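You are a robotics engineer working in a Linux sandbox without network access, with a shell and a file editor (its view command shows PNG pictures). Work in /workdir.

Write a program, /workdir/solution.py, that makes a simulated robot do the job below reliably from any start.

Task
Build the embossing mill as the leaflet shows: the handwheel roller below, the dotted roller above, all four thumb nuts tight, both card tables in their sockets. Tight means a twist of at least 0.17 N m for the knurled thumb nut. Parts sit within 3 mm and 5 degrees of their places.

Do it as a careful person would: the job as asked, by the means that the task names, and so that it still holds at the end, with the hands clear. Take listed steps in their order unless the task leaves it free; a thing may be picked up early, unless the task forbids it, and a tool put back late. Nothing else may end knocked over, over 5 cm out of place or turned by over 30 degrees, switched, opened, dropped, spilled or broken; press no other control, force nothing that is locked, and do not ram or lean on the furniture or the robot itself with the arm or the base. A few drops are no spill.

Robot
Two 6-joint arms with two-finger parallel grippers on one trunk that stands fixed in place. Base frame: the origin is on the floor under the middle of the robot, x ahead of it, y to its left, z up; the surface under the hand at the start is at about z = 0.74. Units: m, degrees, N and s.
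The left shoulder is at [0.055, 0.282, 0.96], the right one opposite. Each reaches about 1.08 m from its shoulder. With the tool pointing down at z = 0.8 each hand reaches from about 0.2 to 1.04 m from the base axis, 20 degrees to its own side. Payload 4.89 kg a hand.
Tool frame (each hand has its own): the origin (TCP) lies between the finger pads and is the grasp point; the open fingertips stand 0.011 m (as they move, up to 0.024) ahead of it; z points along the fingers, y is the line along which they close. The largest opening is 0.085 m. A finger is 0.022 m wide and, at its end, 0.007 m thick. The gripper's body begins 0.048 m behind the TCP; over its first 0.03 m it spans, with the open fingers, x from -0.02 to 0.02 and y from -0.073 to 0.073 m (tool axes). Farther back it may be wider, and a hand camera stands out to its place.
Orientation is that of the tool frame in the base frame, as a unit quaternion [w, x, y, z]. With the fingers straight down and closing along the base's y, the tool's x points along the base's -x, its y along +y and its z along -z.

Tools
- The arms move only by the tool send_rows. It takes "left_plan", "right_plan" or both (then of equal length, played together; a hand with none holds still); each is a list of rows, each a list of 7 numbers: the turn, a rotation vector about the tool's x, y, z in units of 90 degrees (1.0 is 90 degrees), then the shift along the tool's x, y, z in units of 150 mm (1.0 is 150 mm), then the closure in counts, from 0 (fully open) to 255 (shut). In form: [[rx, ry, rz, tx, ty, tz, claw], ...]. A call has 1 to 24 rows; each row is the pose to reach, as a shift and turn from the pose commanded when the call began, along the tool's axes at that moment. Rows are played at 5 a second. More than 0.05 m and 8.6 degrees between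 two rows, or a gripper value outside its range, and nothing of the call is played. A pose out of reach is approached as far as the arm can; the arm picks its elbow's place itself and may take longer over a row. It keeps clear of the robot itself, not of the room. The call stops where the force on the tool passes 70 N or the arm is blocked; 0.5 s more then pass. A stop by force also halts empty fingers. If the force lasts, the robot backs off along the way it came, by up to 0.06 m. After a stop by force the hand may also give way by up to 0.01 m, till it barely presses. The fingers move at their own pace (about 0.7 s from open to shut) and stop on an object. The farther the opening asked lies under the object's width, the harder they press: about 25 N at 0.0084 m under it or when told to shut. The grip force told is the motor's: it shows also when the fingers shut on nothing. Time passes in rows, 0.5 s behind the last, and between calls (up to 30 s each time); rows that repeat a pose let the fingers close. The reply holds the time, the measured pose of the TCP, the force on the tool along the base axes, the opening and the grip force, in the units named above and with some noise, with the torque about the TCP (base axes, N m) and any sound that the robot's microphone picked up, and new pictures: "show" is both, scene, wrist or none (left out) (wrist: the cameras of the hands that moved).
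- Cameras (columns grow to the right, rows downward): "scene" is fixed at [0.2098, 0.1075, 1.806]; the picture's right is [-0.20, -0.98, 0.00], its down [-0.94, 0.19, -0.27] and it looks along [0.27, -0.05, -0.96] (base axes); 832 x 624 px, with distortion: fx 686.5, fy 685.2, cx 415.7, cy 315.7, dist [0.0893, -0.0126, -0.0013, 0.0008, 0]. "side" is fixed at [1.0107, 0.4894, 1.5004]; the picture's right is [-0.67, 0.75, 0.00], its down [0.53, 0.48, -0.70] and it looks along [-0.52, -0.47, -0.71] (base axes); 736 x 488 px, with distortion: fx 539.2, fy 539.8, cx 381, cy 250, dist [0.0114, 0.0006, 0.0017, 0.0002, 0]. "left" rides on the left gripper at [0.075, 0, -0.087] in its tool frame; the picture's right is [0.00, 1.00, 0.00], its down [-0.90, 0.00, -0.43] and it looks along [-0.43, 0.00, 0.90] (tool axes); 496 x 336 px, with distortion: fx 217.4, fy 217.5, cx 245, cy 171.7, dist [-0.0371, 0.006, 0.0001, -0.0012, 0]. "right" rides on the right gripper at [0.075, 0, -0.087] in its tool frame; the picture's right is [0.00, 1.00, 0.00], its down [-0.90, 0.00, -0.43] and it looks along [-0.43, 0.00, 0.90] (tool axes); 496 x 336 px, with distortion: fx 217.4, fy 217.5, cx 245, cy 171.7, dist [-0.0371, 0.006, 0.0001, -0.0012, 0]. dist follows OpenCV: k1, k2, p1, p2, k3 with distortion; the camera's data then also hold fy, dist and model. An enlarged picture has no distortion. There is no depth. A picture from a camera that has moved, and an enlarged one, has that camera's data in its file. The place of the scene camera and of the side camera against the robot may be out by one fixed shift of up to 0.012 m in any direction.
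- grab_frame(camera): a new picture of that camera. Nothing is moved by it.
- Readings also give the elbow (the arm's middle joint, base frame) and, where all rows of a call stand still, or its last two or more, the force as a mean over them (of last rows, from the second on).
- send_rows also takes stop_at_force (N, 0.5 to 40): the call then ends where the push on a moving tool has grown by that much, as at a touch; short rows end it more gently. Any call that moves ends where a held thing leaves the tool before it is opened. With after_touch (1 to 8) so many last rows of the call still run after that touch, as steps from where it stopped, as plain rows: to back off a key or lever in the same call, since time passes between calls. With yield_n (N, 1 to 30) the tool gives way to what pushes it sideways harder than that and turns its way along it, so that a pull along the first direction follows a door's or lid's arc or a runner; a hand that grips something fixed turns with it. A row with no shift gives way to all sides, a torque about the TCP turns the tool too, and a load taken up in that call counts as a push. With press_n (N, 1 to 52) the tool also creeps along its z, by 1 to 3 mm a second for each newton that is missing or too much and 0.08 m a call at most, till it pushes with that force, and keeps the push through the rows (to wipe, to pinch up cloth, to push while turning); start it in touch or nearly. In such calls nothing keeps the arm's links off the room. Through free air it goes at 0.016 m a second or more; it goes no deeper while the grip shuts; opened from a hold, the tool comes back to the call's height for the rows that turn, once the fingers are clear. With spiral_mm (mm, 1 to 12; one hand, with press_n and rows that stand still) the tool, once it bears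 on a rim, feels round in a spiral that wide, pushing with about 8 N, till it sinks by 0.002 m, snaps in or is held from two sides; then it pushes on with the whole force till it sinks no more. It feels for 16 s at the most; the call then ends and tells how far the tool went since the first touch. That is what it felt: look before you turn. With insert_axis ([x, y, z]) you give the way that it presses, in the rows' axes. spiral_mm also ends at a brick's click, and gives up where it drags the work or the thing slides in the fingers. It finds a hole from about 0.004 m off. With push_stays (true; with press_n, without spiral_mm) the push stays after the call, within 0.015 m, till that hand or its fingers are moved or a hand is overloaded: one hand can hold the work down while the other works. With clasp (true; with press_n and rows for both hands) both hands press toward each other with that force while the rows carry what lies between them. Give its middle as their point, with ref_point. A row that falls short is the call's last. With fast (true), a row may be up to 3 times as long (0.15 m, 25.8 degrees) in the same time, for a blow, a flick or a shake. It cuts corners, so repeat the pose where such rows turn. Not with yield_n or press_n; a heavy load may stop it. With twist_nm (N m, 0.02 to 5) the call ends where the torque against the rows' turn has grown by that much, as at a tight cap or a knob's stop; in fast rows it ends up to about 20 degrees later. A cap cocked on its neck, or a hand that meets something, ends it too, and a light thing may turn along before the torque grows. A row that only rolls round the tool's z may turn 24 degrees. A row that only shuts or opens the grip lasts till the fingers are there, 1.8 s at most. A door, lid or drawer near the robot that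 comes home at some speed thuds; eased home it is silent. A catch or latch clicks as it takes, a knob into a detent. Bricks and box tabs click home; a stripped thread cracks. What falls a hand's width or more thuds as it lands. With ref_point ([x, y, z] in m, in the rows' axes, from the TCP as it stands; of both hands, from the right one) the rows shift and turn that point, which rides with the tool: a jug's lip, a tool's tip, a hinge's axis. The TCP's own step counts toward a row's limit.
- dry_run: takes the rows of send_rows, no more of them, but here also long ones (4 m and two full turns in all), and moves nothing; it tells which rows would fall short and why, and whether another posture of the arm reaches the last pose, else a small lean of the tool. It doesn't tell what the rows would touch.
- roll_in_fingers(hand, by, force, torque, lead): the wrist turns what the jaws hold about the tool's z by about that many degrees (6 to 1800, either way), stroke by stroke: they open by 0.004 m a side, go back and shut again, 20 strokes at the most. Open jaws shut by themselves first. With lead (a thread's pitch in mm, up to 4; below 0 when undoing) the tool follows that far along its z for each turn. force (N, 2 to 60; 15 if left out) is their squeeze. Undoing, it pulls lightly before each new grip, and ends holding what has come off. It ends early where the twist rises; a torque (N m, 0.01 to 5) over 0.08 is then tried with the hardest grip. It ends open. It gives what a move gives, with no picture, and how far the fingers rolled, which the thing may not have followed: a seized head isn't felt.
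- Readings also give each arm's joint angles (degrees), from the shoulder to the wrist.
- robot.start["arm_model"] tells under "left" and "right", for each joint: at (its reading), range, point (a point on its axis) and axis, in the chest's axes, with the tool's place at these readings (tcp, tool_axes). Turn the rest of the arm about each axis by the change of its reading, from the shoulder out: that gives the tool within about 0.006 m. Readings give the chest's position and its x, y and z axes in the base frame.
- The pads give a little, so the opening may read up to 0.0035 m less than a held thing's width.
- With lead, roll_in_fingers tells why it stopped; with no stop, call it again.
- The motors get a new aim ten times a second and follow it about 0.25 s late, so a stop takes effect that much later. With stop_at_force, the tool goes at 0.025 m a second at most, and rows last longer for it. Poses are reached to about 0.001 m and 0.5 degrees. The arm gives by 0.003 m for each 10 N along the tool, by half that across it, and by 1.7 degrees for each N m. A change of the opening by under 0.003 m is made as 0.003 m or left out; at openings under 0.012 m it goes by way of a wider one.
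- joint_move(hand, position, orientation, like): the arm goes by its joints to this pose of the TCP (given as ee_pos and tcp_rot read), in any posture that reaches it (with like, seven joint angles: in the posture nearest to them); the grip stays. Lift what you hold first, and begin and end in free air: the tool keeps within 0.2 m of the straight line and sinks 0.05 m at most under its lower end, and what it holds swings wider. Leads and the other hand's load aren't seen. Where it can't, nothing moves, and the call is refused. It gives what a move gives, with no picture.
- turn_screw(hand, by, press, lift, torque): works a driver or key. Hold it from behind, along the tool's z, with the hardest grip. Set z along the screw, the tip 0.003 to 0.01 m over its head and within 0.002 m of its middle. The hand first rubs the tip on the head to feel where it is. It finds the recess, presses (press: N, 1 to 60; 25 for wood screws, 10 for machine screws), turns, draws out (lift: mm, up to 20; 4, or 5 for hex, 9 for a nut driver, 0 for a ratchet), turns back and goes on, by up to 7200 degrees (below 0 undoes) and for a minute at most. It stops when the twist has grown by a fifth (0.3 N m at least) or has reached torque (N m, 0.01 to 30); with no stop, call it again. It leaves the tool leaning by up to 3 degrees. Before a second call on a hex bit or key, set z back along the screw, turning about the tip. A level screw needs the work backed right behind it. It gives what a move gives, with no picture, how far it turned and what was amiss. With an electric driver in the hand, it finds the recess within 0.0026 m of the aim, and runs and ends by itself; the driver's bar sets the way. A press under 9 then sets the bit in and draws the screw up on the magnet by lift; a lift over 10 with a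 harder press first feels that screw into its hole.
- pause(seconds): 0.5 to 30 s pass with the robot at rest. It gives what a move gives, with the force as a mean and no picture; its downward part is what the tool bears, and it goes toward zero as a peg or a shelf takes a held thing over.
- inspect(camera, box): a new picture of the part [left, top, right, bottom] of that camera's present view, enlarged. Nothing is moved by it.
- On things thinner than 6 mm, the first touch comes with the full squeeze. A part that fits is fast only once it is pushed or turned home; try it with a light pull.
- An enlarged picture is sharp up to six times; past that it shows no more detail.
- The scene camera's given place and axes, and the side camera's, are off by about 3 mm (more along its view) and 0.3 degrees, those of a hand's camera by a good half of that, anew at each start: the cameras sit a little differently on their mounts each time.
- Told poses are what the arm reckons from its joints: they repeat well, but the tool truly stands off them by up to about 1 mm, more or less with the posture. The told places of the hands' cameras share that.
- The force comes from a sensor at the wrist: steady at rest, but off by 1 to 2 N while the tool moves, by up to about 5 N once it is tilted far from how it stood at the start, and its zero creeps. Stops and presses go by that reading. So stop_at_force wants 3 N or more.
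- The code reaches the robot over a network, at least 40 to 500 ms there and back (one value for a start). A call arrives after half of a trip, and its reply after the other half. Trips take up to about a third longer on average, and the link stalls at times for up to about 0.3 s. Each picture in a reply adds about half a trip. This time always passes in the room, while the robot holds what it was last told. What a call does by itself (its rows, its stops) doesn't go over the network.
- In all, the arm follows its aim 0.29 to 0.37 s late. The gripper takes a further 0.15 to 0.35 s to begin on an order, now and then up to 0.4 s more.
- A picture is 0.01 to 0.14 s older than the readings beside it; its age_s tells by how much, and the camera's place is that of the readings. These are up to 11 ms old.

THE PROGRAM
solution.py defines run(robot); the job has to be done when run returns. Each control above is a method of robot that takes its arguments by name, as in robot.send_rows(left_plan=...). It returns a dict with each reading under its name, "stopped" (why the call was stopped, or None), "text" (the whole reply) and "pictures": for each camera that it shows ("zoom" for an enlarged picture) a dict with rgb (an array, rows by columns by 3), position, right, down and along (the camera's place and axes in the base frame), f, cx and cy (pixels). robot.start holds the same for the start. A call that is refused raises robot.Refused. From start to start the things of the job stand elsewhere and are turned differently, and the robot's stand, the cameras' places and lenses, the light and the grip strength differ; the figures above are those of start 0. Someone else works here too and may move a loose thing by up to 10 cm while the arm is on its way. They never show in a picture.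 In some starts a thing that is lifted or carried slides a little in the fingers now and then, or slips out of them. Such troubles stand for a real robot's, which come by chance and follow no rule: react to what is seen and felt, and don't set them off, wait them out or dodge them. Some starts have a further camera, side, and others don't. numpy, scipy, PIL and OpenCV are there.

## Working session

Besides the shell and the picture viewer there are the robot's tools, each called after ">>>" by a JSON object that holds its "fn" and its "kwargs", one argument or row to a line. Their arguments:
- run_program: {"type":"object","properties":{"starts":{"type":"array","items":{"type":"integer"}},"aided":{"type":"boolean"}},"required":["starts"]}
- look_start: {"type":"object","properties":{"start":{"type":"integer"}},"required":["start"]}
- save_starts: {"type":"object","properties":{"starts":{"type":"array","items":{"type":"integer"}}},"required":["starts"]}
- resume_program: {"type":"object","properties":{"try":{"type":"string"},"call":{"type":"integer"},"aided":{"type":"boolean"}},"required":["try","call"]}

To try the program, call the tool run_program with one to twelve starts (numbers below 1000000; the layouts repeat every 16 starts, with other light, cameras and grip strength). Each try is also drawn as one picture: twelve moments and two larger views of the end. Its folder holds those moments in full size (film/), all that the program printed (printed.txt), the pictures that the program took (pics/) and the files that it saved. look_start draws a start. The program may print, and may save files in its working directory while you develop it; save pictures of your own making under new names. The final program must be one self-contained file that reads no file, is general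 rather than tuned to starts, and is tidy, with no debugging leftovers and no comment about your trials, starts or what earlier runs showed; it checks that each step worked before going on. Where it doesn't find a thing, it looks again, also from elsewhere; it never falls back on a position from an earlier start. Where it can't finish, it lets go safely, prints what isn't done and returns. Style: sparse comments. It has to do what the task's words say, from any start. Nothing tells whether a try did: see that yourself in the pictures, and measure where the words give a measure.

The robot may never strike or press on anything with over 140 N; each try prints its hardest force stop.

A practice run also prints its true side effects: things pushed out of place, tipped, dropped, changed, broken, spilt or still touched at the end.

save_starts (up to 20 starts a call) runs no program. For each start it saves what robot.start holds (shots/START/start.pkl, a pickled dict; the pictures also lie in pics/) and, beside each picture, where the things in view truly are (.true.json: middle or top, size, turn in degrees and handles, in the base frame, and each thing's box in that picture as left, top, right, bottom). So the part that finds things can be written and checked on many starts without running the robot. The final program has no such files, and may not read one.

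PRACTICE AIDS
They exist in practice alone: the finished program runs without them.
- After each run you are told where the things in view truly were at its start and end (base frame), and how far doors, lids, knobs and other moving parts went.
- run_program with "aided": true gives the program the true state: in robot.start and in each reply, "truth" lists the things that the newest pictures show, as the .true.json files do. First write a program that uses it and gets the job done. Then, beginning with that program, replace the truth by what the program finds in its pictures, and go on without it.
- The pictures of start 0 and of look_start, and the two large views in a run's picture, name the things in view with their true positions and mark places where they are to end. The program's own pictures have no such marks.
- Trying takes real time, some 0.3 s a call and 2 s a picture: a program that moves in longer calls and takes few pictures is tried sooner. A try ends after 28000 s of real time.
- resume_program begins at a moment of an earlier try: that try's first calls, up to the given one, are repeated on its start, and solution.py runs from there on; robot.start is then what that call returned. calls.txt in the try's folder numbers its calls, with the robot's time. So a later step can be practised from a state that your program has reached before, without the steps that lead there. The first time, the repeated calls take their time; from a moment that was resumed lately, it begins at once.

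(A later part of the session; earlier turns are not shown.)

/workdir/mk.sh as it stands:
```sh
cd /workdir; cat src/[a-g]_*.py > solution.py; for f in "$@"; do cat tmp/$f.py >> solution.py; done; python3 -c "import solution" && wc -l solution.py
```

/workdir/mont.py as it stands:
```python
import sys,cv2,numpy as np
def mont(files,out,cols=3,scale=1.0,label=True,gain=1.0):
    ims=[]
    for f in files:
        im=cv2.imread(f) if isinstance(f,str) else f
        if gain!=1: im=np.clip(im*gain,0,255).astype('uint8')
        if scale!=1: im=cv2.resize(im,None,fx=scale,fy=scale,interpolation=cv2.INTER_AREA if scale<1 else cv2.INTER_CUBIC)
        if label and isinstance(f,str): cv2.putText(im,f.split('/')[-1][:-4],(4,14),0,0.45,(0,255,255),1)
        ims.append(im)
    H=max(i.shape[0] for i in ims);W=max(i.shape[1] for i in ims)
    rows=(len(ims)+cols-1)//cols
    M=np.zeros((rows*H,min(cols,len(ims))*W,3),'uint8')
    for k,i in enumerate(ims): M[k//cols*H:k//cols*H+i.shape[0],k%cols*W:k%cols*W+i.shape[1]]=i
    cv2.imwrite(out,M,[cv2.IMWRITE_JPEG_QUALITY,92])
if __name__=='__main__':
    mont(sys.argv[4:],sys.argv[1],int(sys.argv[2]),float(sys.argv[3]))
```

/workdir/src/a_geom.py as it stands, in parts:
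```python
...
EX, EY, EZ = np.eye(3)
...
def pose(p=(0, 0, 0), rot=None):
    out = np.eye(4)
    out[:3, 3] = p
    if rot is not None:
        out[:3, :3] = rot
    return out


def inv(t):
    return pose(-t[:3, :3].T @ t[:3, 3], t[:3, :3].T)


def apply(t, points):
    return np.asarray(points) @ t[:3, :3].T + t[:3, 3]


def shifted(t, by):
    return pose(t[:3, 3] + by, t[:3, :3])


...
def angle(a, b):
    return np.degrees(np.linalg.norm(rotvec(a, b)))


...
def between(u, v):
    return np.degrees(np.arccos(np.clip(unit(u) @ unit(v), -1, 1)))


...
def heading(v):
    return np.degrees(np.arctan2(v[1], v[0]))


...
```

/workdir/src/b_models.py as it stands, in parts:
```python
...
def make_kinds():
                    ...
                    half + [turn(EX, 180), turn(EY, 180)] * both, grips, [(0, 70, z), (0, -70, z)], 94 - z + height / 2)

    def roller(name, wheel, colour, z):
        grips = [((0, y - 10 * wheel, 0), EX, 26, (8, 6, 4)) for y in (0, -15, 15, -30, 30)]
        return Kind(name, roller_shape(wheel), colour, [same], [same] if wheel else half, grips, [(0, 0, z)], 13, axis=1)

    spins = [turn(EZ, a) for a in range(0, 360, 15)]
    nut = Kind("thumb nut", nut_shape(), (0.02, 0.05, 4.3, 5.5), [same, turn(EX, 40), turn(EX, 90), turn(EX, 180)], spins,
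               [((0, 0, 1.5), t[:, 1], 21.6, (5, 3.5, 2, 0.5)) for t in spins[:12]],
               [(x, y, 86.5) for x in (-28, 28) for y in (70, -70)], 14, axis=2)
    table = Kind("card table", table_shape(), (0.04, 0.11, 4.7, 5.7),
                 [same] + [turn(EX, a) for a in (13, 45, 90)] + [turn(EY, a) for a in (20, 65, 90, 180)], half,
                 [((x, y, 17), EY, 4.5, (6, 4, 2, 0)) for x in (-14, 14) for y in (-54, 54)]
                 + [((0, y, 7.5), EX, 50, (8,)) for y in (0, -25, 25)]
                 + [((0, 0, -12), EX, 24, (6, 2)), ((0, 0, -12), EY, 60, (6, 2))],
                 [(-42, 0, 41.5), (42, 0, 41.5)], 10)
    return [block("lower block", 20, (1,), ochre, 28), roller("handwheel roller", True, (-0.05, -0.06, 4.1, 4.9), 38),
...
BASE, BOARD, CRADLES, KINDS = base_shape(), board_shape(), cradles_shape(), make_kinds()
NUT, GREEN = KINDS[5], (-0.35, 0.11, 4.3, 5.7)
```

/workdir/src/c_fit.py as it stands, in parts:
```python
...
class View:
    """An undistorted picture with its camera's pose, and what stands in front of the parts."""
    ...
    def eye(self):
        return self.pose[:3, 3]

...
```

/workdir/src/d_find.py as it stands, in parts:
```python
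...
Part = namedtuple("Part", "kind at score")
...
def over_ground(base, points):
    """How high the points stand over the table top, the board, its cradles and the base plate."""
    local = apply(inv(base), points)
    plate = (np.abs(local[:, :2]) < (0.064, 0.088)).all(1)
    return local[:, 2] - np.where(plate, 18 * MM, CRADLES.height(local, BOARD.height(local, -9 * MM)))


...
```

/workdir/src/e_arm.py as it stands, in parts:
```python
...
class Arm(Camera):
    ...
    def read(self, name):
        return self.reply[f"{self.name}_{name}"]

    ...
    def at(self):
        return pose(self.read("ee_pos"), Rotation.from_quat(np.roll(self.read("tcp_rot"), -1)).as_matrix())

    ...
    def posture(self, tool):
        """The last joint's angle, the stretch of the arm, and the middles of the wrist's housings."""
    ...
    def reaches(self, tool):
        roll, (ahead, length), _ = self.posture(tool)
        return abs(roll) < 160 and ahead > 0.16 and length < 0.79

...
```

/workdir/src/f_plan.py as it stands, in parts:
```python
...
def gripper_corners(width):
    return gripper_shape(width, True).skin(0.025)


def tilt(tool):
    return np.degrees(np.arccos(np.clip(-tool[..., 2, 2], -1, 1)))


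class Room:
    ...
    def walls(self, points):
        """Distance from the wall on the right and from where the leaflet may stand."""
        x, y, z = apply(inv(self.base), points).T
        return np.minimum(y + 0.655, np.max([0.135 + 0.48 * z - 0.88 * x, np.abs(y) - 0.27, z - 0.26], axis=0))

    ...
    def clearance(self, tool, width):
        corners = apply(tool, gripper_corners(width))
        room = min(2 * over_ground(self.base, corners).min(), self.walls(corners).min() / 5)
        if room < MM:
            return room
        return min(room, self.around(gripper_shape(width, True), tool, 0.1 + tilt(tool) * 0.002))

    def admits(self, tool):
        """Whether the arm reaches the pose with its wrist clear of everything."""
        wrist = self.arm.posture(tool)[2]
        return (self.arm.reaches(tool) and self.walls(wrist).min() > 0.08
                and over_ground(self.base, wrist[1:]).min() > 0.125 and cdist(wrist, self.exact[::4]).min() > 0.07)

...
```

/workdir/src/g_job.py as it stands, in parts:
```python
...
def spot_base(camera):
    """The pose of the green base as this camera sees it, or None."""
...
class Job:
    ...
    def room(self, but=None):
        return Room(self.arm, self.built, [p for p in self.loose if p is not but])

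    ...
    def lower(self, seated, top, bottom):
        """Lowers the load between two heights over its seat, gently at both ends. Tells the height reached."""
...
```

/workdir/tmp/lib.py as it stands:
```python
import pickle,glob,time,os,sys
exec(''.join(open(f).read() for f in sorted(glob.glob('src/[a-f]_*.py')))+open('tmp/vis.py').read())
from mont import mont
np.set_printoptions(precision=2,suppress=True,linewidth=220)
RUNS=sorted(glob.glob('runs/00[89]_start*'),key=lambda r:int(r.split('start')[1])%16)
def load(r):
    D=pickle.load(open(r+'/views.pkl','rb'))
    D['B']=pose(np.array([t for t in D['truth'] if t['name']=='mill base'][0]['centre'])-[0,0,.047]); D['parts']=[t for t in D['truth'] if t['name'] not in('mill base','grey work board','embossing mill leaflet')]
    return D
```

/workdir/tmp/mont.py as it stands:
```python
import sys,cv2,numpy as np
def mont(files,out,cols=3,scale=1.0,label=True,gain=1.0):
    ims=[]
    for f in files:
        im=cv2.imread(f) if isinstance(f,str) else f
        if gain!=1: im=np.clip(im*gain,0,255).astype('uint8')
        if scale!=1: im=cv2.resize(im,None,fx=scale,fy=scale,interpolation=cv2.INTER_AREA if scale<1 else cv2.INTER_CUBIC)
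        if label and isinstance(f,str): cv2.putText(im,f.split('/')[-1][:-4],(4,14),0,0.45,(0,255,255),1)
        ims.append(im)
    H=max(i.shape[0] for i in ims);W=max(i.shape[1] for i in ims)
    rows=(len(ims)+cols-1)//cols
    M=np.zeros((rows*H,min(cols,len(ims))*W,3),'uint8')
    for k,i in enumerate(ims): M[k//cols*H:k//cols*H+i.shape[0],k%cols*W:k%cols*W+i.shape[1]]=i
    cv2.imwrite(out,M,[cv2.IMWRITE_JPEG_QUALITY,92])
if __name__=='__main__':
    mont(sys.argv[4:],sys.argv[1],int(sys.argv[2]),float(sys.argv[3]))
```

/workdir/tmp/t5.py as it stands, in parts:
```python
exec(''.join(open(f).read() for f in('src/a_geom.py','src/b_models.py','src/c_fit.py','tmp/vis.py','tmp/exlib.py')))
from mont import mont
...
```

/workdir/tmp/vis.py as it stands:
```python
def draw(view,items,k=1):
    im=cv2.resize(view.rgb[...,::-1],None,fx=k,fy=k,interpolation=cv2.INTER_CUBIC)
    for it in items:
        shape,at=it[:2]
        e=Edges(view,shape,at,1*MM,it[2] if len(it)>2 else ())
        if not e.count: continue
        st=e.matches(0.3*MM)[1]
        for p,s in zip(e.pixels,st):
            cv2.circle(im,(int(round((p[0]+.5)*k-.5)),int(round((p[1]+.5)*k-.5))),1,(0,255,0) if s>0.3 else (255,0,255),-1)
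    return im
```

```bash
cd /workdir && (timeout 550 python3 tmp/t12.py 2 8 14 > tmp/o1 2>&1 & timeout 550 python3 tmp/t12.py 8 14 14 > tmp/o2 2>&1; wait); head -50 tmp/o1 tmp/o2
```

```text
==> tmp/o1 <==
19 3
36 4
   spacer bl l direct cost 36 ptilt 90 tilts 45 45 w 78/85 at [ 0. 10. 10.] clr 10.5 16.0 roll -34 91 t 0.6
37 5
   spacer bl r LAY(None) cost 85 ptilt 90 tilts 0 0 w 26/42 at [-16.  18.   0.] clr 7.9 13.5 roll 6 43 t 1.2
   spacer bl l direct cost 41 ptilt 90 tilts 45 45 w 78/85 at [ 0. 11. 11.] clr 10.2 18.7 roll -68 -141 t 0.5
38 6
   lower blo l direct cost 18 ptilt 0 tilts 23 22 w 78/85 at [ 0. -6. 15.] clr 21.8 6.9 roll -11 62 t 6.5
   thumb nut right NO PLAN LAY(None) 3.8
   thumb nut left NO PLAN LAY(None) 3.8
39 7
40 8

==> tmp/o2 <==
25 9
   thumb nut left NO PLAN LAY(None) 3.8
   thumb nut right NO PLAN LAY(None) 3.8
42 10
43 11
44 12
   spacer bl r direct cost 36 ptilt 90 tilts 45 45 w 78/85 at [  0.  10. -10.] clr 9.5 16.0 roll 51 102 t 0.5
45 13
   thumb nut r direct cost 32 ptilt 90 tilts 45 45 w 22/38 at [ -0. -17.  18.] clr 8.8 13.8 roll 20 32 t 0.8
   card tabl r LAY(None) cost 88 ptilt 65 tilts 17 8 w 60/69 at [-13.   0. -10.] clr 7.6 28.8 roll -61 6 t 3.0
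   card tabl r direct cost 46 ptilt 90 tilts 52 38 w 5/20 at [-29. -54.  36.] clr 29.4 16.6 roll 10 -154 t 0.6
46 14
   bearing c l direct cost 41 ptilt 90 tilts 52 38 w 78/85 at [ 0. 10. 13.] clr 9.6 12.7 roll -28 -141 t 0.9
```

```bash
cd /workdir && cat > tmp/t13.py <<'EOF'
exec(open('tmp/lib.py').read())
for r in RUNS:
    P=pickle.load(open(r+'/poses.pkl','rb'))
    B=P['base']['left']
    print(r[-2:],[ ((apply(inv(B),at[:3,3])*1000).round(),round(between(at[:3,2],EZ))) for k,at,h in P['parts'] if k==5])
EOF
python3 tmp/t13.py | sed 's/array//g' | head -20
```

```text
32 [(([-72., 152.,   6.]), 0), (([101., 235.,   7.]), 0), (([-15., 258.,   6.]), 0), (([ 111., -247.,    2.]), 51)]
34 [(([-186.,   11.,    7.]), 0), (([-98.,  45.,   7.]), 0), (([-110.,  222.,    7.]), 0)]
19 [(([ 36., 226.,   7.]), 0), (([-126.,  232.,    7.]), 0), (([ -91., -104.,    7.]), 0), (([-126., -282.,    7.]), 0)]
36 [(([-104.,   87.,    6.]), 0), (([115., 345.,   0.]), 20), (([-113., -111.,    6.]), 0), (([ 101., -285.,    6.]), 0)]
37 [(([-193.,   60.,    6.]), 0), (([-99., 335.,   6.]), 0), (([-196.,  -52.,    6.]), 0), (([  92., -243.,    6.]), 0)]
38 [(([-191.,    9.,    7.]), 0), (([95., 38.,  7.]), 0), (([-221.,  -77.,    6.]), 0), (([ 116., -277.,   -3.]), 0)]
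39 [(([-100.,   54.,    7.]), 0), (([-143.,  253.,    7.]), 0), (([104., 368.,   8.]), 0), (([  40., -124.,    6.]), 0)]
40 [(([-119.,    4.,    6.]), 0), (([-91., 144.,   6.]), 0), (([-195.,  162.,    7.]), 0), (([  11., -255.,    6.]), 0)]
25 [(([118., 262.,  -2.]), 4), (([ -2., 266.,   7.]), 0), (([ 88., -39.,   5.]), 0), (([-109., -333.,    5.]), 0)]
42 [(([-100.,   42.,    7.]), 0), (([-76., 185.,   7.]), 0), (([ -38., -115.,    6.]), 0), (([-139., -290.,    5.]), 0)]
43 [(([-157.,    3.,    6.]), 0), (([-201.,   78.,    7.]), 0), (([-13., 210.,   7.]), 0), (([-217., -110.,    5.]), 0)]
44 [(([-102.,  190.,    6.]), 0), (([-86., 296.,   6.]), 0), (([-146.,  -81.,    5.]), 0), (([  98., -274.,    5.]), 0)]
45 [(([ 97., 127.,   6.]), 0), (([-23., 393.,  -2.]), 0), (([ 95., -33.,   5.]), 0), (([-237., -163.,    2.]), 90)]
46 [(([-101.,   95.,    7.]), 0), (([-103.,  312.,    7.]), 0), (([118., 322.,  -1.]), 0), (([  95., -165.,    7.]), 0)]
```

```bash
cd /workdir && cat > tmp/t13.py <<'EOF'
exec(open('tmp/lib.py').read())
exec(open('src/g_job.py').read())
class R: pass
for r,y,h in (('runs/008_start25',262,0),('runs/009_start38',-277,1),('runs/009_start38',-77,1)):
    P=pickle.load(open(r+'/poses.pkl','rb')); robot=R(); robot.start=pickle.load(open('shots/%d/start.pkl'%(int(r[-2:])%16),'rb'))
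    job=Job(robot); job.base=P['base']['left']
    for a in job.arms: a.base=P['base'][a.name]
    job.arm=job.arms[h]
    job.loose=[Part(KINDS[k],at,1) for k,at,h in P['parts'] if k>=5]
    part=min(job.loose,key=lambda p:abs(apply(inv(job.base),p.at[:3,3])[1]*1000-y)); room=job.room(part)
    print(r,job.base[:3,3],apply(inv(job.base),part.at[:3,3]))
    rows=[]
    for g in NUT.grasps:
        t=part.at@g.at
        if tilt(t)<31:
            c=apply(t,gripper_corners(.031))
            rows.append((room.clearance(t,.031)*1000,room.clearance(t,.0216)*1000,over_ground(job.base,c).min()*1000,room.walls(c).min()*1000,room.admits(t),job.arm.reaches(t),job.arm.reaches(shifted(t,EZ*.11)),tilt(t),heading(t[:3,1]),job.arm.posture(t)[1][1]))
    rows=np.array(sorted(rows,reverse=True)); print(rows[:6])
EOF
python3 tmp/t13.py | sed 's/array//g' | head -40
```

```text
runs/008_start25 [ 0.48 -0.01  0.75] [ 0.12  0.26 -0.  ]
[[   0.86    0.86    1.48    4.28    1.      1.      1.      5.56  -70.88    0.48]
 [   0.85    0.85    2.9     4.25    1.      1.      1.     12.7   109.12    0.51]
 [   0.77    0.77    1.43    3.84    1.      1.      1.     12.7   109.12    0.51]
 [   0.74    0.74    5.      3.7     1.      1.      1.     13.55   94.11    0.52]
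 [   0.71    0.02    0.39    3.56    1.      1.      1.      9.82   34.01    0.48]
 [   0.71    0.02    0.39    3.56    1.      1.      1.      9.82 -145.99    0.48]]
runs/009_start38 [0.58 0.04 0.75] [ 0.12 -0.28 -0.  ]
[[   1.21    1.25    2.43    6.05    0.      1.      1.     22.5    75.14    0.65]
 [   1.21    1.25    2.43    6.05    0.      0.      0.     22.5  -104.86    0.65]
 [   1.06    0.87    1.07   10.88    1.      1.      1.     15.     75.14    0.62]
 [   1.06    0.87    1.07    9.56    0.      0.      0.     15.   -104.86    0.62]
 [   1.06   -0.2     5.79   19.15    1.      1.      1.      7.5    90.14    0.59]
 [   0.97   -0.25   -0.38   10.77    0.      1.      1.     15.     75.14    0.62]]
runs/009_start38 [0.58 0.04 0.75] [-0.22 -0.08  0.01]
[[  17.77   16.49    8.03  303.48    1.      1.      1.      0.     30.13    0.37]
 [  17.77   16.49    8.03  303.48    1.      1.      1.      0.   -149.87    0.37]
 [  17.76   16.49    8.03  301.71    1.      1.      1.      0.     15.13    0.37]
 [  17.76   16.49    8.03  301.71    1.      1.      1.      0.   -164.87    0.37]
 [  17.75   16.48    8.03  304.04    1.      1.      1.      0.      0.13    0.37]
 [  17.75   16.48    8.03  304.04    1.      1.      1.      0.   -179.87    0.37]]
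```

```bash
cd /workdir && df -h . | tail -1; free -g | head -2; ls runs/009_start32/pics | head -12; head -8 runs/009_start32/calls.txt | cut -c1-200; python3 - <<'EOF'
import pickle,cv2,numpy as np,glob
D=pickle.load(open('runs/009_start32/views.pkl','rb'))
a=D['full']['rgb']
for f in sorted(glob.glob('runs/009_start32/pics/*.png'))[:30]:
    b=cv2.imread(f)[...,::-1]
    if b.shape==a.shape and (a==b).all(): print('same',f)
EOF
```

```text
/dev/vda        252G  2.6G   79G   4% /
               total        used        free      shared  buff/cache   available
Mem:               3           0           3           0           0           3
000_left.json
000_left.png
000_right.json
000_right.png
000_scene.json
000_scene.png
000_side.json
000_side.png
001_zoom.json
001_zoom.png
004_scene.json
004_scene.png
1 0.2 s inspect
2 2.7 s send_rows
3 4.7 s send_rows
4 5.0 s grab_frame
5 5.4 s inspect
6 5.8 s inspect
7 6.2 s inspect
8 6.7 s inspect
same runs/009_start32/pics/001_zoom.png
```

```bash
cd /workdir && python3 - <<'EOF'
import re
s=open('src/b_models.py').read()
s=s.replace("""[((0, 0, 1.5), t[:, 1], 21.6, (5, 3.5, 2, 0.5)) for t in spins[:12]],""","""[(t @ (x, 0, 1.5), t[:, 1], 21.6, (5, 3.5, 2, 0.5)) for t in spins[:12] for x in (0, -5, 5)],""")
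open('src/b_models.py','w').write(s)
EOF
cat > tmp/dev.py <<'EOF'


# ================================================================ DEV
import pickle, sys, time, traceback
np.set_printoptions(precision=1, suppress=True, linewidth=220)
DEV = dict(log=None, job=None, rec=None, depth=0)


def log(*a):
    rec = DEV['rec']
    print(f"{len(rec.calls):4d} {rec.clock:6.0f} " + ' ' * DEV['depth'], *a, file=DEV['log'], flush=True)


def show(t):
    job = DEV['job']
    base = job.arm.base if job.arm.base is not None else job.base if job.base is not None else np.eye(4)
    t = inv(base) @ t
    return f"{t[:3, 3] * 1000} z{t[:3, 2] * 57.3} h{heading(t[:3, 1]):.1f}"


def brief(v):
    if isinstance(v, Part): return f"<{v.kind.name} {show(v.at)} s{v.score:.2f}>"
    if isinstance(v, Plan): return f"<cost {v.cost:.0f} w{v.grasp.width * 1000:.0f}/{v.opening * 1000:.0f} at{v.grasp.at[:3, 3] * 1000} tilt{tilt(v.goal @ v.grasp.at):.0f} goal {show(v.goal)}>"
    if isinstance(v, (Kind, Arm)): return v.name
    if isinstance(v, np.ndarray) and v.shape == (4, 4): return show(v) if v[2, 3] > 0.5 else f"{v[:3, 3] * 1000}"
    if isinstance(v, (float, np.floating)): return f"{v:.4f}"
    if isinstance(v, (bool, int, str, np.bool_)) or v is None: return str(v)
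    return '.'


class Rec:
    def __init__(self, robot):
        self.r, self.start, self.Refused, self.calls, self.clock = robot, robot.start, robot.Refused, [], 0

    def __getattr__(self, name):
        def call(**kw):
            try:
                o = getattr(self.r, name)(**kw)
            except self.Refused as e:
                self.calls.append((name, kw, str(e)))
                log('REFUSED', name, str(e)[:300])
                raise
            slim = dict(o)
            slim['pictures'] = {k: {a: b for a, b in p.items() if a != 'rgb'} for k, p in o.get('pictures', {}).items()}
            self.calls.append((name, kw, slim))
            self.clock = o.get('clock', self.clock)
            if name not in ('inspect', 'grab_frame'):
                h = kw.get('hand') or ('left' if 'left_plan' in kw else 'right' if 'right_plan' in kw else DEV['job'].arm.name)
                at = pose(o[h + '_ee_pos'], Rotation.from_quat(np.roll(o[h + '_tcp_rot'], -1)).as_matrix())
                opts = {k: v for k, v in kw.items() if not k.endswith('plan') and k != 'hand'}
                extra = [l for l in o['text'].split('\n') if any(w in l.lower() for w in ('sound', 'heard', 'rolled', 'short', 'felt', 'since the first'))]
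                log('-', name[:4], h[0], len(kw.get(h + '_plan', [])), opts or '', show(at), f"w{o[h + '_width'] * 1000:.1f} g{o[h + '_finger_force']:.0f}",
                    np.array(o[h + '_force']), (o['stopped'] or '')[:90], *[l[:250] for l in extra])
            return o
        return call


def traced(owner, name):
    f = getattr(owner, name)

    def g(self, *a, **kw):
        log(name, *map(brief, a))
        DEV['depth'] += 1
        t0 = time.process_time()
        try:
            out = f(self, *a, **kw)
        except Trouble as e:
            log('TROUBLE', name, e)
            raise
        finally:
            DEV['depth'] -= 1
        if out is not None or name == 'plan':
            log('=', name, brief(out), f"cpu {time.process_time() - t0:.1f}")
        if name == 'survey':
            for p in self.loose: log('   ', brief(p))
        if name == 'begin':
            for arm in self.arms: log('   base', arm.base[:3, 3] * 1000, heading(arm.base[:3, 0]), 'mount', arm.mount[:3, 3] * 1000)
        if name == 'feel_load':
            log('   held', self.arm.load.held[:3, 3] * 1000, np.degrees(Rotation.from_matrix(self.arm.load.held[:3, :3]).as_rotvec()))
        return out
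    setattr(owner, name, g)


for _n in [n for n in vars(Job) if n in ('begin survey examine pick feel_load aim lower insert lay_down seen_in_place tighten fit_one '
                                          'clear_hand use check_all undo fix').split()]:
    traced(Job, _n)
traced(Room, 'plan')
_refit, _init, _run, _print = refit, Job.__init__, run, print


def refit(views, kind, at, *a, **kw):
    out, who = _refit(views, kind, at, *a, **kw), sys._getframe(1).f_code.co_name
    if who == '<genexpr>' or who == '<listcomp>': who = sys._getframe(2).f_code.co_name
    if who not in ('identify', 'gather', 'examine'):
        log('  fit', who, f"s{out.score:.2f} d{(out.at[:3, 3] - at[:3, 3]) * 1000} a{angle(at, out.at):.1f}")
    return out


def _job_init(self, robot):
    _init(self, robot)
    DEV['job'] = self


Job.__init__ = _job_init


def run(robot):
    DEV['log'], DEV['rec'] = DEV['log'] or open('log.txt', 'w'), Rec(robot)
    try:
        _run(DEV['rec'])
    except Exception:
        traceback.print_exc(file=DEV['log'])
        print(traceback.format_exc()[-500:])
    finally:
        DEV['log'].flush()
        if DEV['log'] is not sys.stdout:
            pickle.dump(dict(start=robot.start, calls=DEV['rec'].calls), open('rec.pkl', 'wb'))
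        print('clock', DEV['rec'].clock, 'calls', len(DEV['rec'].calls))
EOF
cat > tmp/replay.py <<'EOF'
"""exec this after setting RUN; gives Fake robot."""
import pickle,glob,cv2,numpy as np
class Done(BaseException): pass
class Fake:
    class Refused(Exception): pass
    def __init__(s,r,upto=10**9):
        D=pickle.load(open(r+'/rec.pkl','rb')); s.start,s.calls,s.i,s.r,s.upto=D['start'],D['calls'],0,r,upto
    def reply(s,i):
        name,kw,o=s.calls[i]; o=dict(o)
        o['pictures']={k:dict(p,rgb=cv2.imread(f'{s.r}/pics/{i+1:03d}_{k}.png')[...,::-1].copy()) for k,p in o['pictures'].items()}
        return o
    def __getattr__(s,name):
        def call(**kw):
            if s.i>=min(len(s.calls),s.upto) or s.calls[s.i][0]!=name: raise Done(s.i)
            s.i+=1
            if isinstance(s.calls[s.i-1][2],str): raise s.Refused(s.calls[s.i-1][2])
            return s.reply(s.i-1)
        return call
EOF
cat > tmp/t14.py <<'EOF'
exec(open('tmp/lib.py').read())
exec(open('src/g_job.py').read())
for r in RUNS[:14]:
    D=load(r)
    class C:
        def picture(s,points=None): return View(D['full' if points is None else 'sbase'])
    t0=time.time(); at=spot_base(C()); print(r[-2:],None if at is None else ((at[:3,3]-D['B'][:3,3])*1000,round(heading(at[:3,0]),2)),round(time.time()-t0,1))
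EOF
python3 tmp/t14.py 2>&1 | head -20; ./mk.sh dev
```

```text
32 (array([-0.09,  1.71,  0.  ]), np.float64(0.15)) 0.3
34 (array([2.68, 6.1 , 0.  ]), np.float64(0.17)) 0.2
19 (array([-0.18, -1.85,  0.  ]), np.float64(-0.1)) 0.2
36 (array([-4.41,  9.72,  0.  ]), np.float64(0.08)) 0.2
37 (array([-7.48, -3.82,  0.  ]), np.float64(-0.34)) 0.2
38 (array([-6.52,  4.86,  0.  ]), np.float64(-0.1)) 0.2
39 (array([3.18, 0.45, 0.  ]), np.float64(-0.28)) 0.2
40 (array([-9.47,  3.47,  0.  ]), np.float64(-0.32)) 0.2
25 (array([1.82, 7.23, 0.  ]), np.float64(-0.02)) 0.2
42 (array([-3.27, -8.64,  0.  ]), np.float64(-0.25)) 0.2
43 (array([10.48,  5.38,  0.  ]), np.float64(-0.15)) 0.2
44 (array([  3.29, -11.96,   0.  ]), np.float64(0.18)) 0.2
45 (array([14.14,  4.86,  0.  ]), np.float64(0.34)) 0.2
46 (array([ 1.82, -9.3 ,  0.  ]), np.float64(-0.15)) 0.2
1439 solution.py
```

```bash
cd /workdir && cat >> tmp/dev.py <<'EOF'


class Abort(Exception):
    pass


_clear = Job.clear_hand


def _limited(self):
    DEV['n'] = DEV.get('n', 0) + 1
    if DEV['n'] > LIMIT:
        raise Abort('too many troubles')
    return _clear(self)


Job.clear_hand = _limited
LIMIT = 3
EOF
./mk.sh dev
```

```text
1457 solution.py
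```

>>> {"fn": "run_program", "kwargs": {
  "starts": [113,121,130]
}}

```text
start 113: the program ran to its end; ended at 123 s after 82 calls; force stops 0; side effects: em low0 is still touched; picture: runs/010_start113/film.png
truly, at the start (base frame, m): lower bearing block middle [0.284, 0.044, 0.759], turned 83.0 degrees; lower bearing block middle [0.452, -0.215, 0.759], turned -90.0 degrees; spacer block middle [0.452, 0.185, 0.762], turned -90.0 degrees; spacer block middle [0.446, -0.083, 0.762], turned -74.0 degrees; bearing cap middle [0.521, 0.241, 0.757], turned 124.0 degrees; bearing cap middle [0.484, -0.175, 0.757], turned 80.0 degrees; handwheel roller middle [0.337, -0.091, 0.775], turned -90.0 degrees; dotted roller middle [0.337, 0.155, 0.775], turned -90.0 degrees; card table middle [0.557, 0.383, 0.772], turned -11.0 degrees; card table middle [0.527, -0.296, 0.772], turned 36.0 degrees; knurled thumb nut middle [0.381, 0.203, 0.755], turned -108.0 degrees; knurled thumb nut middle [0.369, 0.352, 0.755], turned -37.0 degrees; knurled thumb nut middle [0.393, -0.256, 0.755], turned 88.0 degrees; knurled thumb nut middle [0.325, -0.249, 0.755], turned 9.0 degrees; embossing mill leaflet middle [0.729, 0.014, 0.873], turned -85.0 degrees; mill base middle [0.482, 0.04, 0.796], turned -90.0 degrees
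truly, at the end (base frame, m): lower bearing block middle [0.482, 0.109, 0.839], turned 90.0 degrees; lower bearing block middle [0.452, -0.215, 0.759], turned -90.0 degrees; spacer block middle [0.452, 0.185, 0.762], turned -90.0 degrees; spacer block middle [0.446, -0.083, 0.762], turned -74.0 degrees; bearing cap middle [0.521, 0.241, 0.757], turned 124.0 degrees; bearing cap middle [0.484, -0.175, 0.757], turned 80.0 degrees; handwheel roller middle [0.337, -0.091, 0.775], turned -90.0 degrees; dotted roller middle [0.337, 0.155, 0.775], turned -90.0 degrees; card table middle [0.557, 0.383, 0.772], turned -11.0 degrees; card table middle [0.527, -0.296, 0.772], turned 36.0 degrees; knurled thumb nut middle [0.381, 0.203, 0.755], turned -108.0 degrees; knurled thumb nut middle [0.369, 0.352, 0.755], turned -37.0 degrees; knurled thumb nut middle [0.393, -0.256, 0.755], turned 88.0 degrees; knurled thumb nut middle [0.325, -0.249, 0.755], turned 9.0 degrees; mill base middle [0.482, 0.04, 0.796], turned -90.0 degrees; grey work board middle [0.422, 0.04, 0.759], turned -90.0 degrees
the lower block doesn't go into its place; trying again
og('=', name, brief(out), f"cpu {time.process_time() - t0:.1f}")
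                   ~~~~~^^^^^
  File "solution.py", line 1344, in brief
    if isinstance(v, Plan): return f"<cost {v.cost:.0f} w{v.grasp.width * 1000:.0f}/{v.opening * 1000:.0f} at{v.grasp.at[:3, 3] * 1000} tilt{tilt(v.goal @ v.grasp.at):.0f} goal {show(v.goal)}>"
                                                                                     ~~~~~~~~~~^~~~~~
TypeError: unsupported operand type(s) for *: 'NoneType' and 'int'

clock 122.8 calls 82

start 121: the program ran to its end; ended at 308 s after 215 calls; force stops 0; side effects: em mid0 is still touched; picture: runs/010_start121/film.png
truly, at the start (base frame, m): lower bearing block middle [0.387, 0.298, 0.759], turned 26.0 degrees; lower bearing block middle [0.528, -0.256, 0.759], turned 85.0 degrees; spacer block middle [0.236, 0.146, 0.753], turned -4.0 degrees; spacer block middle [0.452, -0.227, 0.762], turned -13.0 degrees; bearing cap middle [0.516, 0.163, 0.757], turned 17.0 degrees; bearing cap middle [0.27, -0.226, 0.757], turned 162.0 degrees; handwheel roller middle [0.337, -0.141, 0.775], turned -90.0 degrees; dotted roller middle [0.337, 0.105, 0.775], turned -90.0 degrees; card table middle [0.58, 0.346, 0.772], turned 93.0 degrees; card table middle [0.565, -0.354, 0.772], turned 126.0 degrees; knurled thumb nut middle [0.6, 0.252, 0.746], turned 178.0 degrees; knurled thumb nut middle [0.48, 0.256, 0.755], turned -26.0 degrees; knurled thumb nut middle [0.372, -0.343, 0.755], turned -32.0 degrees; knurled thumb nut middle [0.57, -0.049, 0.755], turned 0.0 degrees; embossing mill leaflet middle [0.748, -0.027, 0.873], turned -83.0 degrees; mill base middle [0.482, -0.01, 0.796], turned -90.0 degrees
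truly, at the end (base frame, m): lower bearing block middle [0.482, 0.06, 0.776], turned 90.0 degrees; lower bearing block middle [0.482, -0.08, 0.776], turned 90.0 degrees; spacer block middle [0.481, 0.058, 0.856], turned -90.0 degrees; spacer block middle [0.482, -0.08, 0.8], turned -90.0 degrees; bearing cap middle [0.516, 0.163, 0.757], turned 17.0 degrees; bearing cap middle [0.27, -0.226, 0.757], turned 162.0 degrees; handwheel roller middle [0.482, -0.025, 0.786], turned -90.0 degrees; dotted roller middle [0.337, 0.105, 0.775], turned -90.0 degrees; card table middle [0.58, 0.346, 0.772], turned 93.0 degrees; card table middle [0.565, -0.354, 0.772], turned 126.0 degrees; knurled thumb nut middle [0.6, 0.252, 0.746], turned 178.0 degrees; knurled thumb nut middle [0.48, 0.256, 0.755], turned -26.0 degrees; knurled thumb nut middle [0.372, -0.343, 0.755], turned -32.0 degrees; knurled thumb nut middle [0.57, -0.049, 0.755], turned 0.0 degrees; mill base middle [0.482, -0.01, 0.796], turned -90.0 degrees; grey work board middle [0.422, -0.01, 0.759], turned -90.0 degrees
the lower block has moved; trying again
the spacer block doesn't go into its place; trying again
og('=', name, brief(out), f"cpu {time.process_time() - t0:.1f}")
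                   ~~~~~^^^^^
  File "solution.py", line 1344, in brief
    if isinstance(v, Plan): return f"<cost {v.cost:.0f} w{v.grasp.width * 1000:.0f}/{v.opening * 1000:.0f} at{v.grasp.at[:3, 3] * 1000} tilt{tilt(v.goal @ v.grasp.at):.0f} goal {show(v.goal)}>"
                                                                                     ~~~~~~~~~~^~~~~~
TypeError: unsupported operand type(s) for *: 'NoneType' and 'int'

clock 308.2 calls 215

start 130: the program ran to its end; ended at 343 s after 188 calls; force stops 0; side effects: em mid1 is still touched; picture: runs/010_start130/film.png
truly, at the start (base frame, m): lower bearing block middle [0.677, 0.386, 0.759], turned -165.0 degrees; lower bearing block middle [0.621, -0.141, 0.759], turned 9.0 degrees; spacer block middle [0.332, 0.149, 0.75], turned -3.0 degrees; spacer block middle [0.559, 0.166, 0.762], turned -77.0 degrees; bearing cap middle [0.562, 0.281, 0.757], turned -98.0 degrees; bearing cap middle [0.467, -0.272, 0.757], turned 52.0 degrees; handwheel roller middle [0.374, -0.179, 0.767], turned -78.0 degrees; dotted roller middle [0.437, 0.155, 0.775], turned -90.0 degrees; card table middle [0.502, 0.359, 0.772], turned 12.0 degrees; card table middle [0.575, -0.319, 0.772], turned 96.0 degrees; knurled thumb nut middle [0.472, 0.262, 0.755], turned 8.0 degrees; knurled thumb nut middle [0.484, 0.085, 0.755], turned 41.0 degrees; knurled thumb nut middle [0.662, -0.351, 0.749], turned 116.0 degrees; knurled thumb nut middle [0.396, 0.051, 0.755], turned 19.0 degrees; mill base middle [0.582, 0.04, 0.796], turned -90.0 degrees; embossing mill leaflet middle [0.835, 0.003, 0.873], turned -88.0 degrees
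truly, at the end (base frame, m): lower bearing block middle [0.582, 0.11, 0.776], turned -90.0 degrees; lower bearing block middle [0.582, -0.03, 0.776], turned 90.0 degrees; spacer block middle [0.332, 0.149, 0.75], turned -3.0 degrees; spacer block middle [0.582, 0.109, 0.842], turned -90.0 degrees; bearing cap middle [0.562, 0.281, 0.757], turned -98.0 degrees; bearing cap middle [0.467, -0.272, 0.757], turned 51.0 degrees; handwheel roller middle [0.582, 0.024, 0.786], turned -90.0 degrees; dotted roller middle [0.437, 0.155, 0.775], turned -90.0 degrees; card table middle [0.502, 0.359, 0.772], turned 12.0 degrees; card table middle [0.575, -0.319, 0.772], turned 96.0 degrees; knurled thumb nut middle [0.472, 0.262, 0.755], turned 8.0 degrees; knurled thumb nut middle [0.484, 0.085, 0.755], turned 41.0 degrees; knurled thumb nut middle [0.659, -0.35, 0.749], turned 121.0 degrees; knurled thumb nut middle [0.396, 0.051, 0.755], turned 19.0 degrees; mill base middle [0.582, 0.04, 0.796], turned -90.0 degrees; grey work board middle [0.522, 0.04, 0.759], turned -90.0 degrees
the spacer block doesn't go into its place; trying again
og('=', name, brief(out), f"cpu {time.process_time() - t0:.1f}")
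                   ~~~~~^^^^^
  File "solution.py", line 1344, in brief
    if isinstance(v, Plan): return f"<cost {v.cost:.0f} w{v.grasp.width * 1000:.0f}/{v.opening * 1000:.0f} at{v.grasp.at[:3, 3] * 1000} tilt{tilt(v.goal @ v.grasp.at):.0f} goal {show(v.goal)}>"
                                                                                     ~~~~~~~~~~^~~~~~
TypeError: unsupported operand type(s) for *: 'NoneType' and 'int'

clock 342.8 calls 188
```

```bash
cd /workdir && cut -c1-230 runs/010_start113/log.txt | head -100
```

```text
   0      0  begin
   3      4   - send l 14  [277.6 519.8 350.9] z[ -0.   -0.1 -57.3] h89.9 w85.2 g0 [-0.3  0.1 -0.2] 
   3      4   use right
   4      8   - send r 14  [  4.3  54.7 184.5] z[ -0.9 -12.2 -56. ] h175.1 w85.2 g0 [-0.5 -0.4  0.3] 
   6     10   - send r 7  [ -5.8 -54.1 185.5] z[  2.5  27.  -50.5] h174.7 w85.2 g0 [ 0.5 -2.2 -0.9] 
   8     14   - send r 12  [-66.5   0.7 179.8] z[ 31.2  -0.  -48.1] h90.0 w85.2 g0 [-2.2 -0.8 -1.3] 
  10     17   - send r 12  [ -4.6  53.2 185.4] z[  2.1 -26.8 -50.6] h4.8 w85.2 g0 [-2.2  0.8  0.7] 
  12     19   - send r 6  [  5.1 -54.2 185.6] z[ -0.9  11.8 -56.1] h4.9 w85.2 g0 [ 0.4 -1.1 -0.5] 
  13     19   use left
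  14     24    - send r 13  [ 278.6 -380.4  350.3] z[ -0.1   0.1 -57.3] h90.1 w85.2 g0 [ 0.2 -0.3 -0.5] 
  15     28   - send l 18  [  3.8 -55.3 183.2] z[ -1.1  12.1 -56. ] h4.9 w85.2 g0 [-0.5 -0.1  0.4] 
  17     30   - send l 7  [ -4.4  53.2 186.2] z[  2.6 -26.9 -50.5] h4.9 w85.2 g0 [-0.7  0.2  0.3] 
  19     34   - send l 12  [-66.   -0.5 179.6] z[ 31.2   0.1 -48. ] h89.9 w85.2 g0 [-0.3 -0.8 -2. ] 
  21     37   - send l 12  [ -4.3 -53.3 184.8] z[  2.2  26.8 -50.6] h175.3 w85.2 g0 [-0.5  0.3 -0.8] 
  23     40   - send l 6  [  5.7  55.1 183.8] z[ -1.3 -11.9 -56. ] h174.5 w85.2 g0 [-0.3 -0.2  0.5] 
  25     44   - send l 16  [276.2 519.6 354. ] z[  0.2   0.1 -57.3] h90.3 w85.2 g0 [-0.4 -0.2  0. ] 
  25     44     base [482.   40.2 748.8] 0.0623123619336068 mount [1.9 0.6 0.9]
  25     44     base [482.2  39.3 748.7] 0.055634403403695395 mount [0.1 1.5 2.5]
  25     44  survey
  33     44      <handwheel roller [-144.8 -115.    24.6] z[ 0.  -4.4 57.1] h91.0 s0.57>
  33     44      <dotted roller [-144.6  115.4   25.3] z[ 0.   1.8 57.3] h89.6 s0.51>
  33     44      <card table [  45.  -336.9   22.6] z[ 1.7 -0.9 57.3] h-144.0 s0.65>
  33     44      <card table [ 74.1 342.9  23.2] z[ 0.3 -3.  57.2] h169.4 s0.52>
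  33     44      <lower block [-198.3    4.1   10.8] z[ 0.3  0.4 57.3] h-97.3 s0.69>
  33     44      <lower block [ -30.4 -256.2   11.3] z[ 0.1  5.4 57. ] h89.9 s0.65>
  33     44      <spacer block [-29.9 145.2  13.4] z[ 0.   0.3 57.3] h89.9 s0.63>
  33     44      <spacer block [ -36.4 -123.2   14.8] z[ 0.2 -0.1 57.3] h105.7 s0.61>
  33     44      <bearing cap [ 39.1 201.3   8.2] z[ 0.5 -1.  57.3] h123.8 s0.75>
  33     44      <bearing cap [   1.3 -215.4   10.1] z[ 0.1  1.3 57.3] h-99.9 s0.72>
  33     44      <thumb nut [ -89.5 -296.8    7.5] z[-1.7  4.4 57.1] h89.9 s0.60>
  33     44      <thumb nut [-112.8  312.5    5.9] z[-1.9 -1.8 57.2] h90.0 s0.59>
  33     44      <thumb nut [-157.5 -289.9    6.8] z[ 2.1  5.9 57. ] h90.2 s0.59>
  33     44      <thumb nut [-100.5  163.2    7. ] z[-7.3 -3.3 56.7] h90.2 s0.53>
  33     44  fit_one lower block 0.0000
  33     44   use left
  33     44   examine <lower block [-198.3    4.1   10.8] z[ 0.3  0.4 57.3] h-97.3 s0.69>
  34     64    - send l 19  [-131.8    4.1  152.9] z[-16.9  -0.  -54.8] h89.8 w85.2 g0 [0.1 0.6 1.2] 
  36     66    - send l 6  [-225.     3.9  167.2] z[ 17.6   0.3 -54.5] h90.0 w85.2 g0 [-0.4 -0.5 -1.5] 
  37     66   = examine <lower block [-198.3    4.3   10.8] z[-0.  -0.1 57.3] h-97.2 s0.81> cpu 1.5
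  37     66   plan lower block [-198.3    4.3   10.8] z[-0.  -0.1 57.3] h-97.2 . . 0.0000
  37     66   = plan <cost 0 w20/36 at[-0.   0.  18.5] tilt0 goal [-0. 70. 28.] z[ 0.   0.  57.3] h-90.0> cpu 0.0
  37     66   pick <lower block [-198.3    4.3   10.8] z[-0.  -0.1 57.3] h-97.2 s0.81> <cost 0 w20/36 at[-0.   0.  18.5] tilt0 goal [-0. 70. 28.] z[ 0.   0.  57.3] h-90.0>
  38     69    - send l 4  [-197.8    4.3  119.5] z[  0.1  -0.1 -57.3] h82.7 w85.2 g0 [-0.7  0.1  0.2] 
  39     71    - send l 3  [-198.6    4.3   74.4] z[ -0.1   0.2 -57.3] h82.8 w36.0 g0 [-0.4  0.2  0.2] 
  40     71      fit pick s0.82 d[-0.1  0.   0.3] a0.0
  41     74    - send l 10 {'stop_at_force': 6} [-198.3    4.    28.9] z[ -0.1   0.2 -57.3] h82.8 w36.0 g0 [-0.5  0.   0.5] 
  42     76    - send l 1  [-198.5    4.1   29. ] z[  0.5   0.2 -57.3] h82.8 w20.1 g39 [ 0.2 -0.7  0.2] 
  43     78    - send l 5 {'stop_at_force': 18} [-198.2    4.4   44.2] z[  0.5   0.2 -57.3] h82.8 w20.1 g40 [-0.6  0.1 -2.3] 
  43     78   insert [-0. 70. 28.]
  44     79    - send l 5  [-197.8    4.3  136.2] z[  0.5   0.2 -57.3] h82.8 w20.1 g40 [ 0.1 -0.1 -2.5] 
  45     82    - send l 7  [  0.3  69.7 135.2] z[  0.4   0.1 -57.3] h89.8 w20.1 g39 [-0.6 -0.5 -2.3] 
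  45     82    aim [-0. 70. 28.]
  45     82     feel_load
  46     82        fit feel_load s0.82 d[-0.1 -0.3 -0.3] a0.5
  46     82        fit feel_load s0.83 d[-0.1 -0.2 -0.3] a0.4
  46     82        fit feel_load s0.83 d[-0.1 -0.3 -0.3] a0.2
  46     82        fit feel_load s0.83 d[-0.1 -0.3 -0.3] a0.1
  46     82     = feel_load . cpu 0.1
  46     82        held [ 0.2 -0.2 18.2] [-179.4   -0.1    1. ]
  47     82    = aim [ 0.1 70.  46.4] z[  0.6   0.6 -57.3] h90.1 cpu 0.1
  48     83    - send l 2  [  0.1  69.5 126.1] z[  0.2   0.5 -57.3] h90.4 w20.1 g39 [-0.5  0.  -2.2] 
  48     83    aim [-0. 70. 28.]
  48     83     feel_load
  49     83        fit feel_load s0.83 d[ 0.2  0.2 -0.1] a0.4
  49     83        fit feel_load s0.84 d[ 0.2  0.2 -0.1] a0.5
  49     83        fit feel_load s0.83 d[ 0.2  0.2 -0.1] a0.6
  49     83        fit feel_load s0.84 d[ 0.2  0.2 -0.1] a0.5
  49     83     = feel_load . cpu 0.1
  49     83        held [ 0.   0.  18.3] [-179.7   -0.2    0.7]
  50     83    = aim [-0.1 69.8 46.7] z[  0.4   0.3 -57.3] h90.1 cpu 0.1
  51     85    - send l 2  [ -0.2  70.4 126. ] z[  0.7   0.6 -57.3] h89.8 w20.1 g39 [ 0.1 -0.4 -2.5] 
  51     85    lower [-0.1 69.8 46.7] z[  0.4   0.3 -57.3] h90.1 0.0760 0.0000
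  52     88     - send l 9 {'stop_at_force': 6} [ -0.   70.3 118.2] z[  0.7   0.5 -57.3] h89.8 w20.1 g39 [ 0.  -0.8 -2.5] 
  53     89     - send l 19 {'stop_at_force': 12} [ -0.   70.2 108.7] z[  0.4   0.5 -57.3] h89.7 w20.1 g40 [ 0.2 -0.9 -2.7] stopped in row 5 (left hand): the force on the tool changed by as much as was asked; the c
  53     89    = lower 0.0620 cpu 0.0
  54     90    - send l 2  [ -0.7  69.1 127.3] z[  0.4   0.1 -57.3] h90.3 w20.1 g40 [-0.2 -0.1 -2.7] 
  54     90    aim [-0. 70. 28.]
  54     90     feel_load
  55     90        fit feel_load s0.81 d[-0.2  0.6  0.1] a0.8
  55     90        fit feel_load s0.81 d[-0.3  0.6  0.2] a0.8
  55     90        fit feel_load s0.82 d[-0.3  0.6  0.2] a0.9
  55     90        fit feel_load s0.82 d[-0.3  0.6  0.2] a0.9
  55     90     = feel_load . cpu 0.1
  55     90        held [ 0.2  0.6 18.2] [-179.6    0.1    1.8]
  56     90    = aim [-0.2 69.5 46.3] z[  1.2   0.4 -57.3] h90.0 cpu 0.1
  57     92    - send l 2  [ -0.2  69.5 124.5] z[  1.4   0.2 -57.3] h90.3 w20.1 g40 [-0.4  0.4 -2.3] 
  57     92    lower [-0.2 69.5 46.3] z[  1.2   0.4 -57.3] h90.0 0.0760 0.0000
  58     95     - send l 8 {'stop_at_force': 6} [ -0.1  69.5 118.7] z[  1.4   0.2 -57.3] h90.3 w20.1 g39 [-0.1 -0.1 -2.4] 
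  59     96     - send l 19 {'stop_at_force': 12} [ -0.3  70.3 108.8] z[  1.6   0.3 -57.3] h90.3 w20.1 g39 [ 0.   0.  -2.8] stopped in row 6 (left hand): the force on the tool changed by as much as was asked; the c
  59     96    = lower 0.0625 cpu 0.0
  60     98    - send l 2  [  0.1  69.3 126.1] z[  1.1   0.6 -57.3] h89.8 w20.1 g39 [-0.4  0.2 -2.6] 
  60     98    aim [-0. 70. 28.]
  60     98     feel_load
  61     98        fit feel_load s0.81 d[-0.  -0.4  0.3] a0.5
  61     98        fit feel_load s0.81 d[-0.  -0.4  0.2] a0.4
  61     98        fit feel_load s0.81 d[-0.  -0.4  0.2] a0.4
  61     98        fit feel_load s0.81 d[-0.  -0.4  0.2] a0.5
  61     98     = feel_load . cpu 0.1
  61     98        held [ 0.3  0.1 17.9] [179.9  -0.   -1.6]
  62     98    = aim [-0.1 69.8 46.3] z[  1.   -0.1 -57.3] h90.0 cpu 0.1
```

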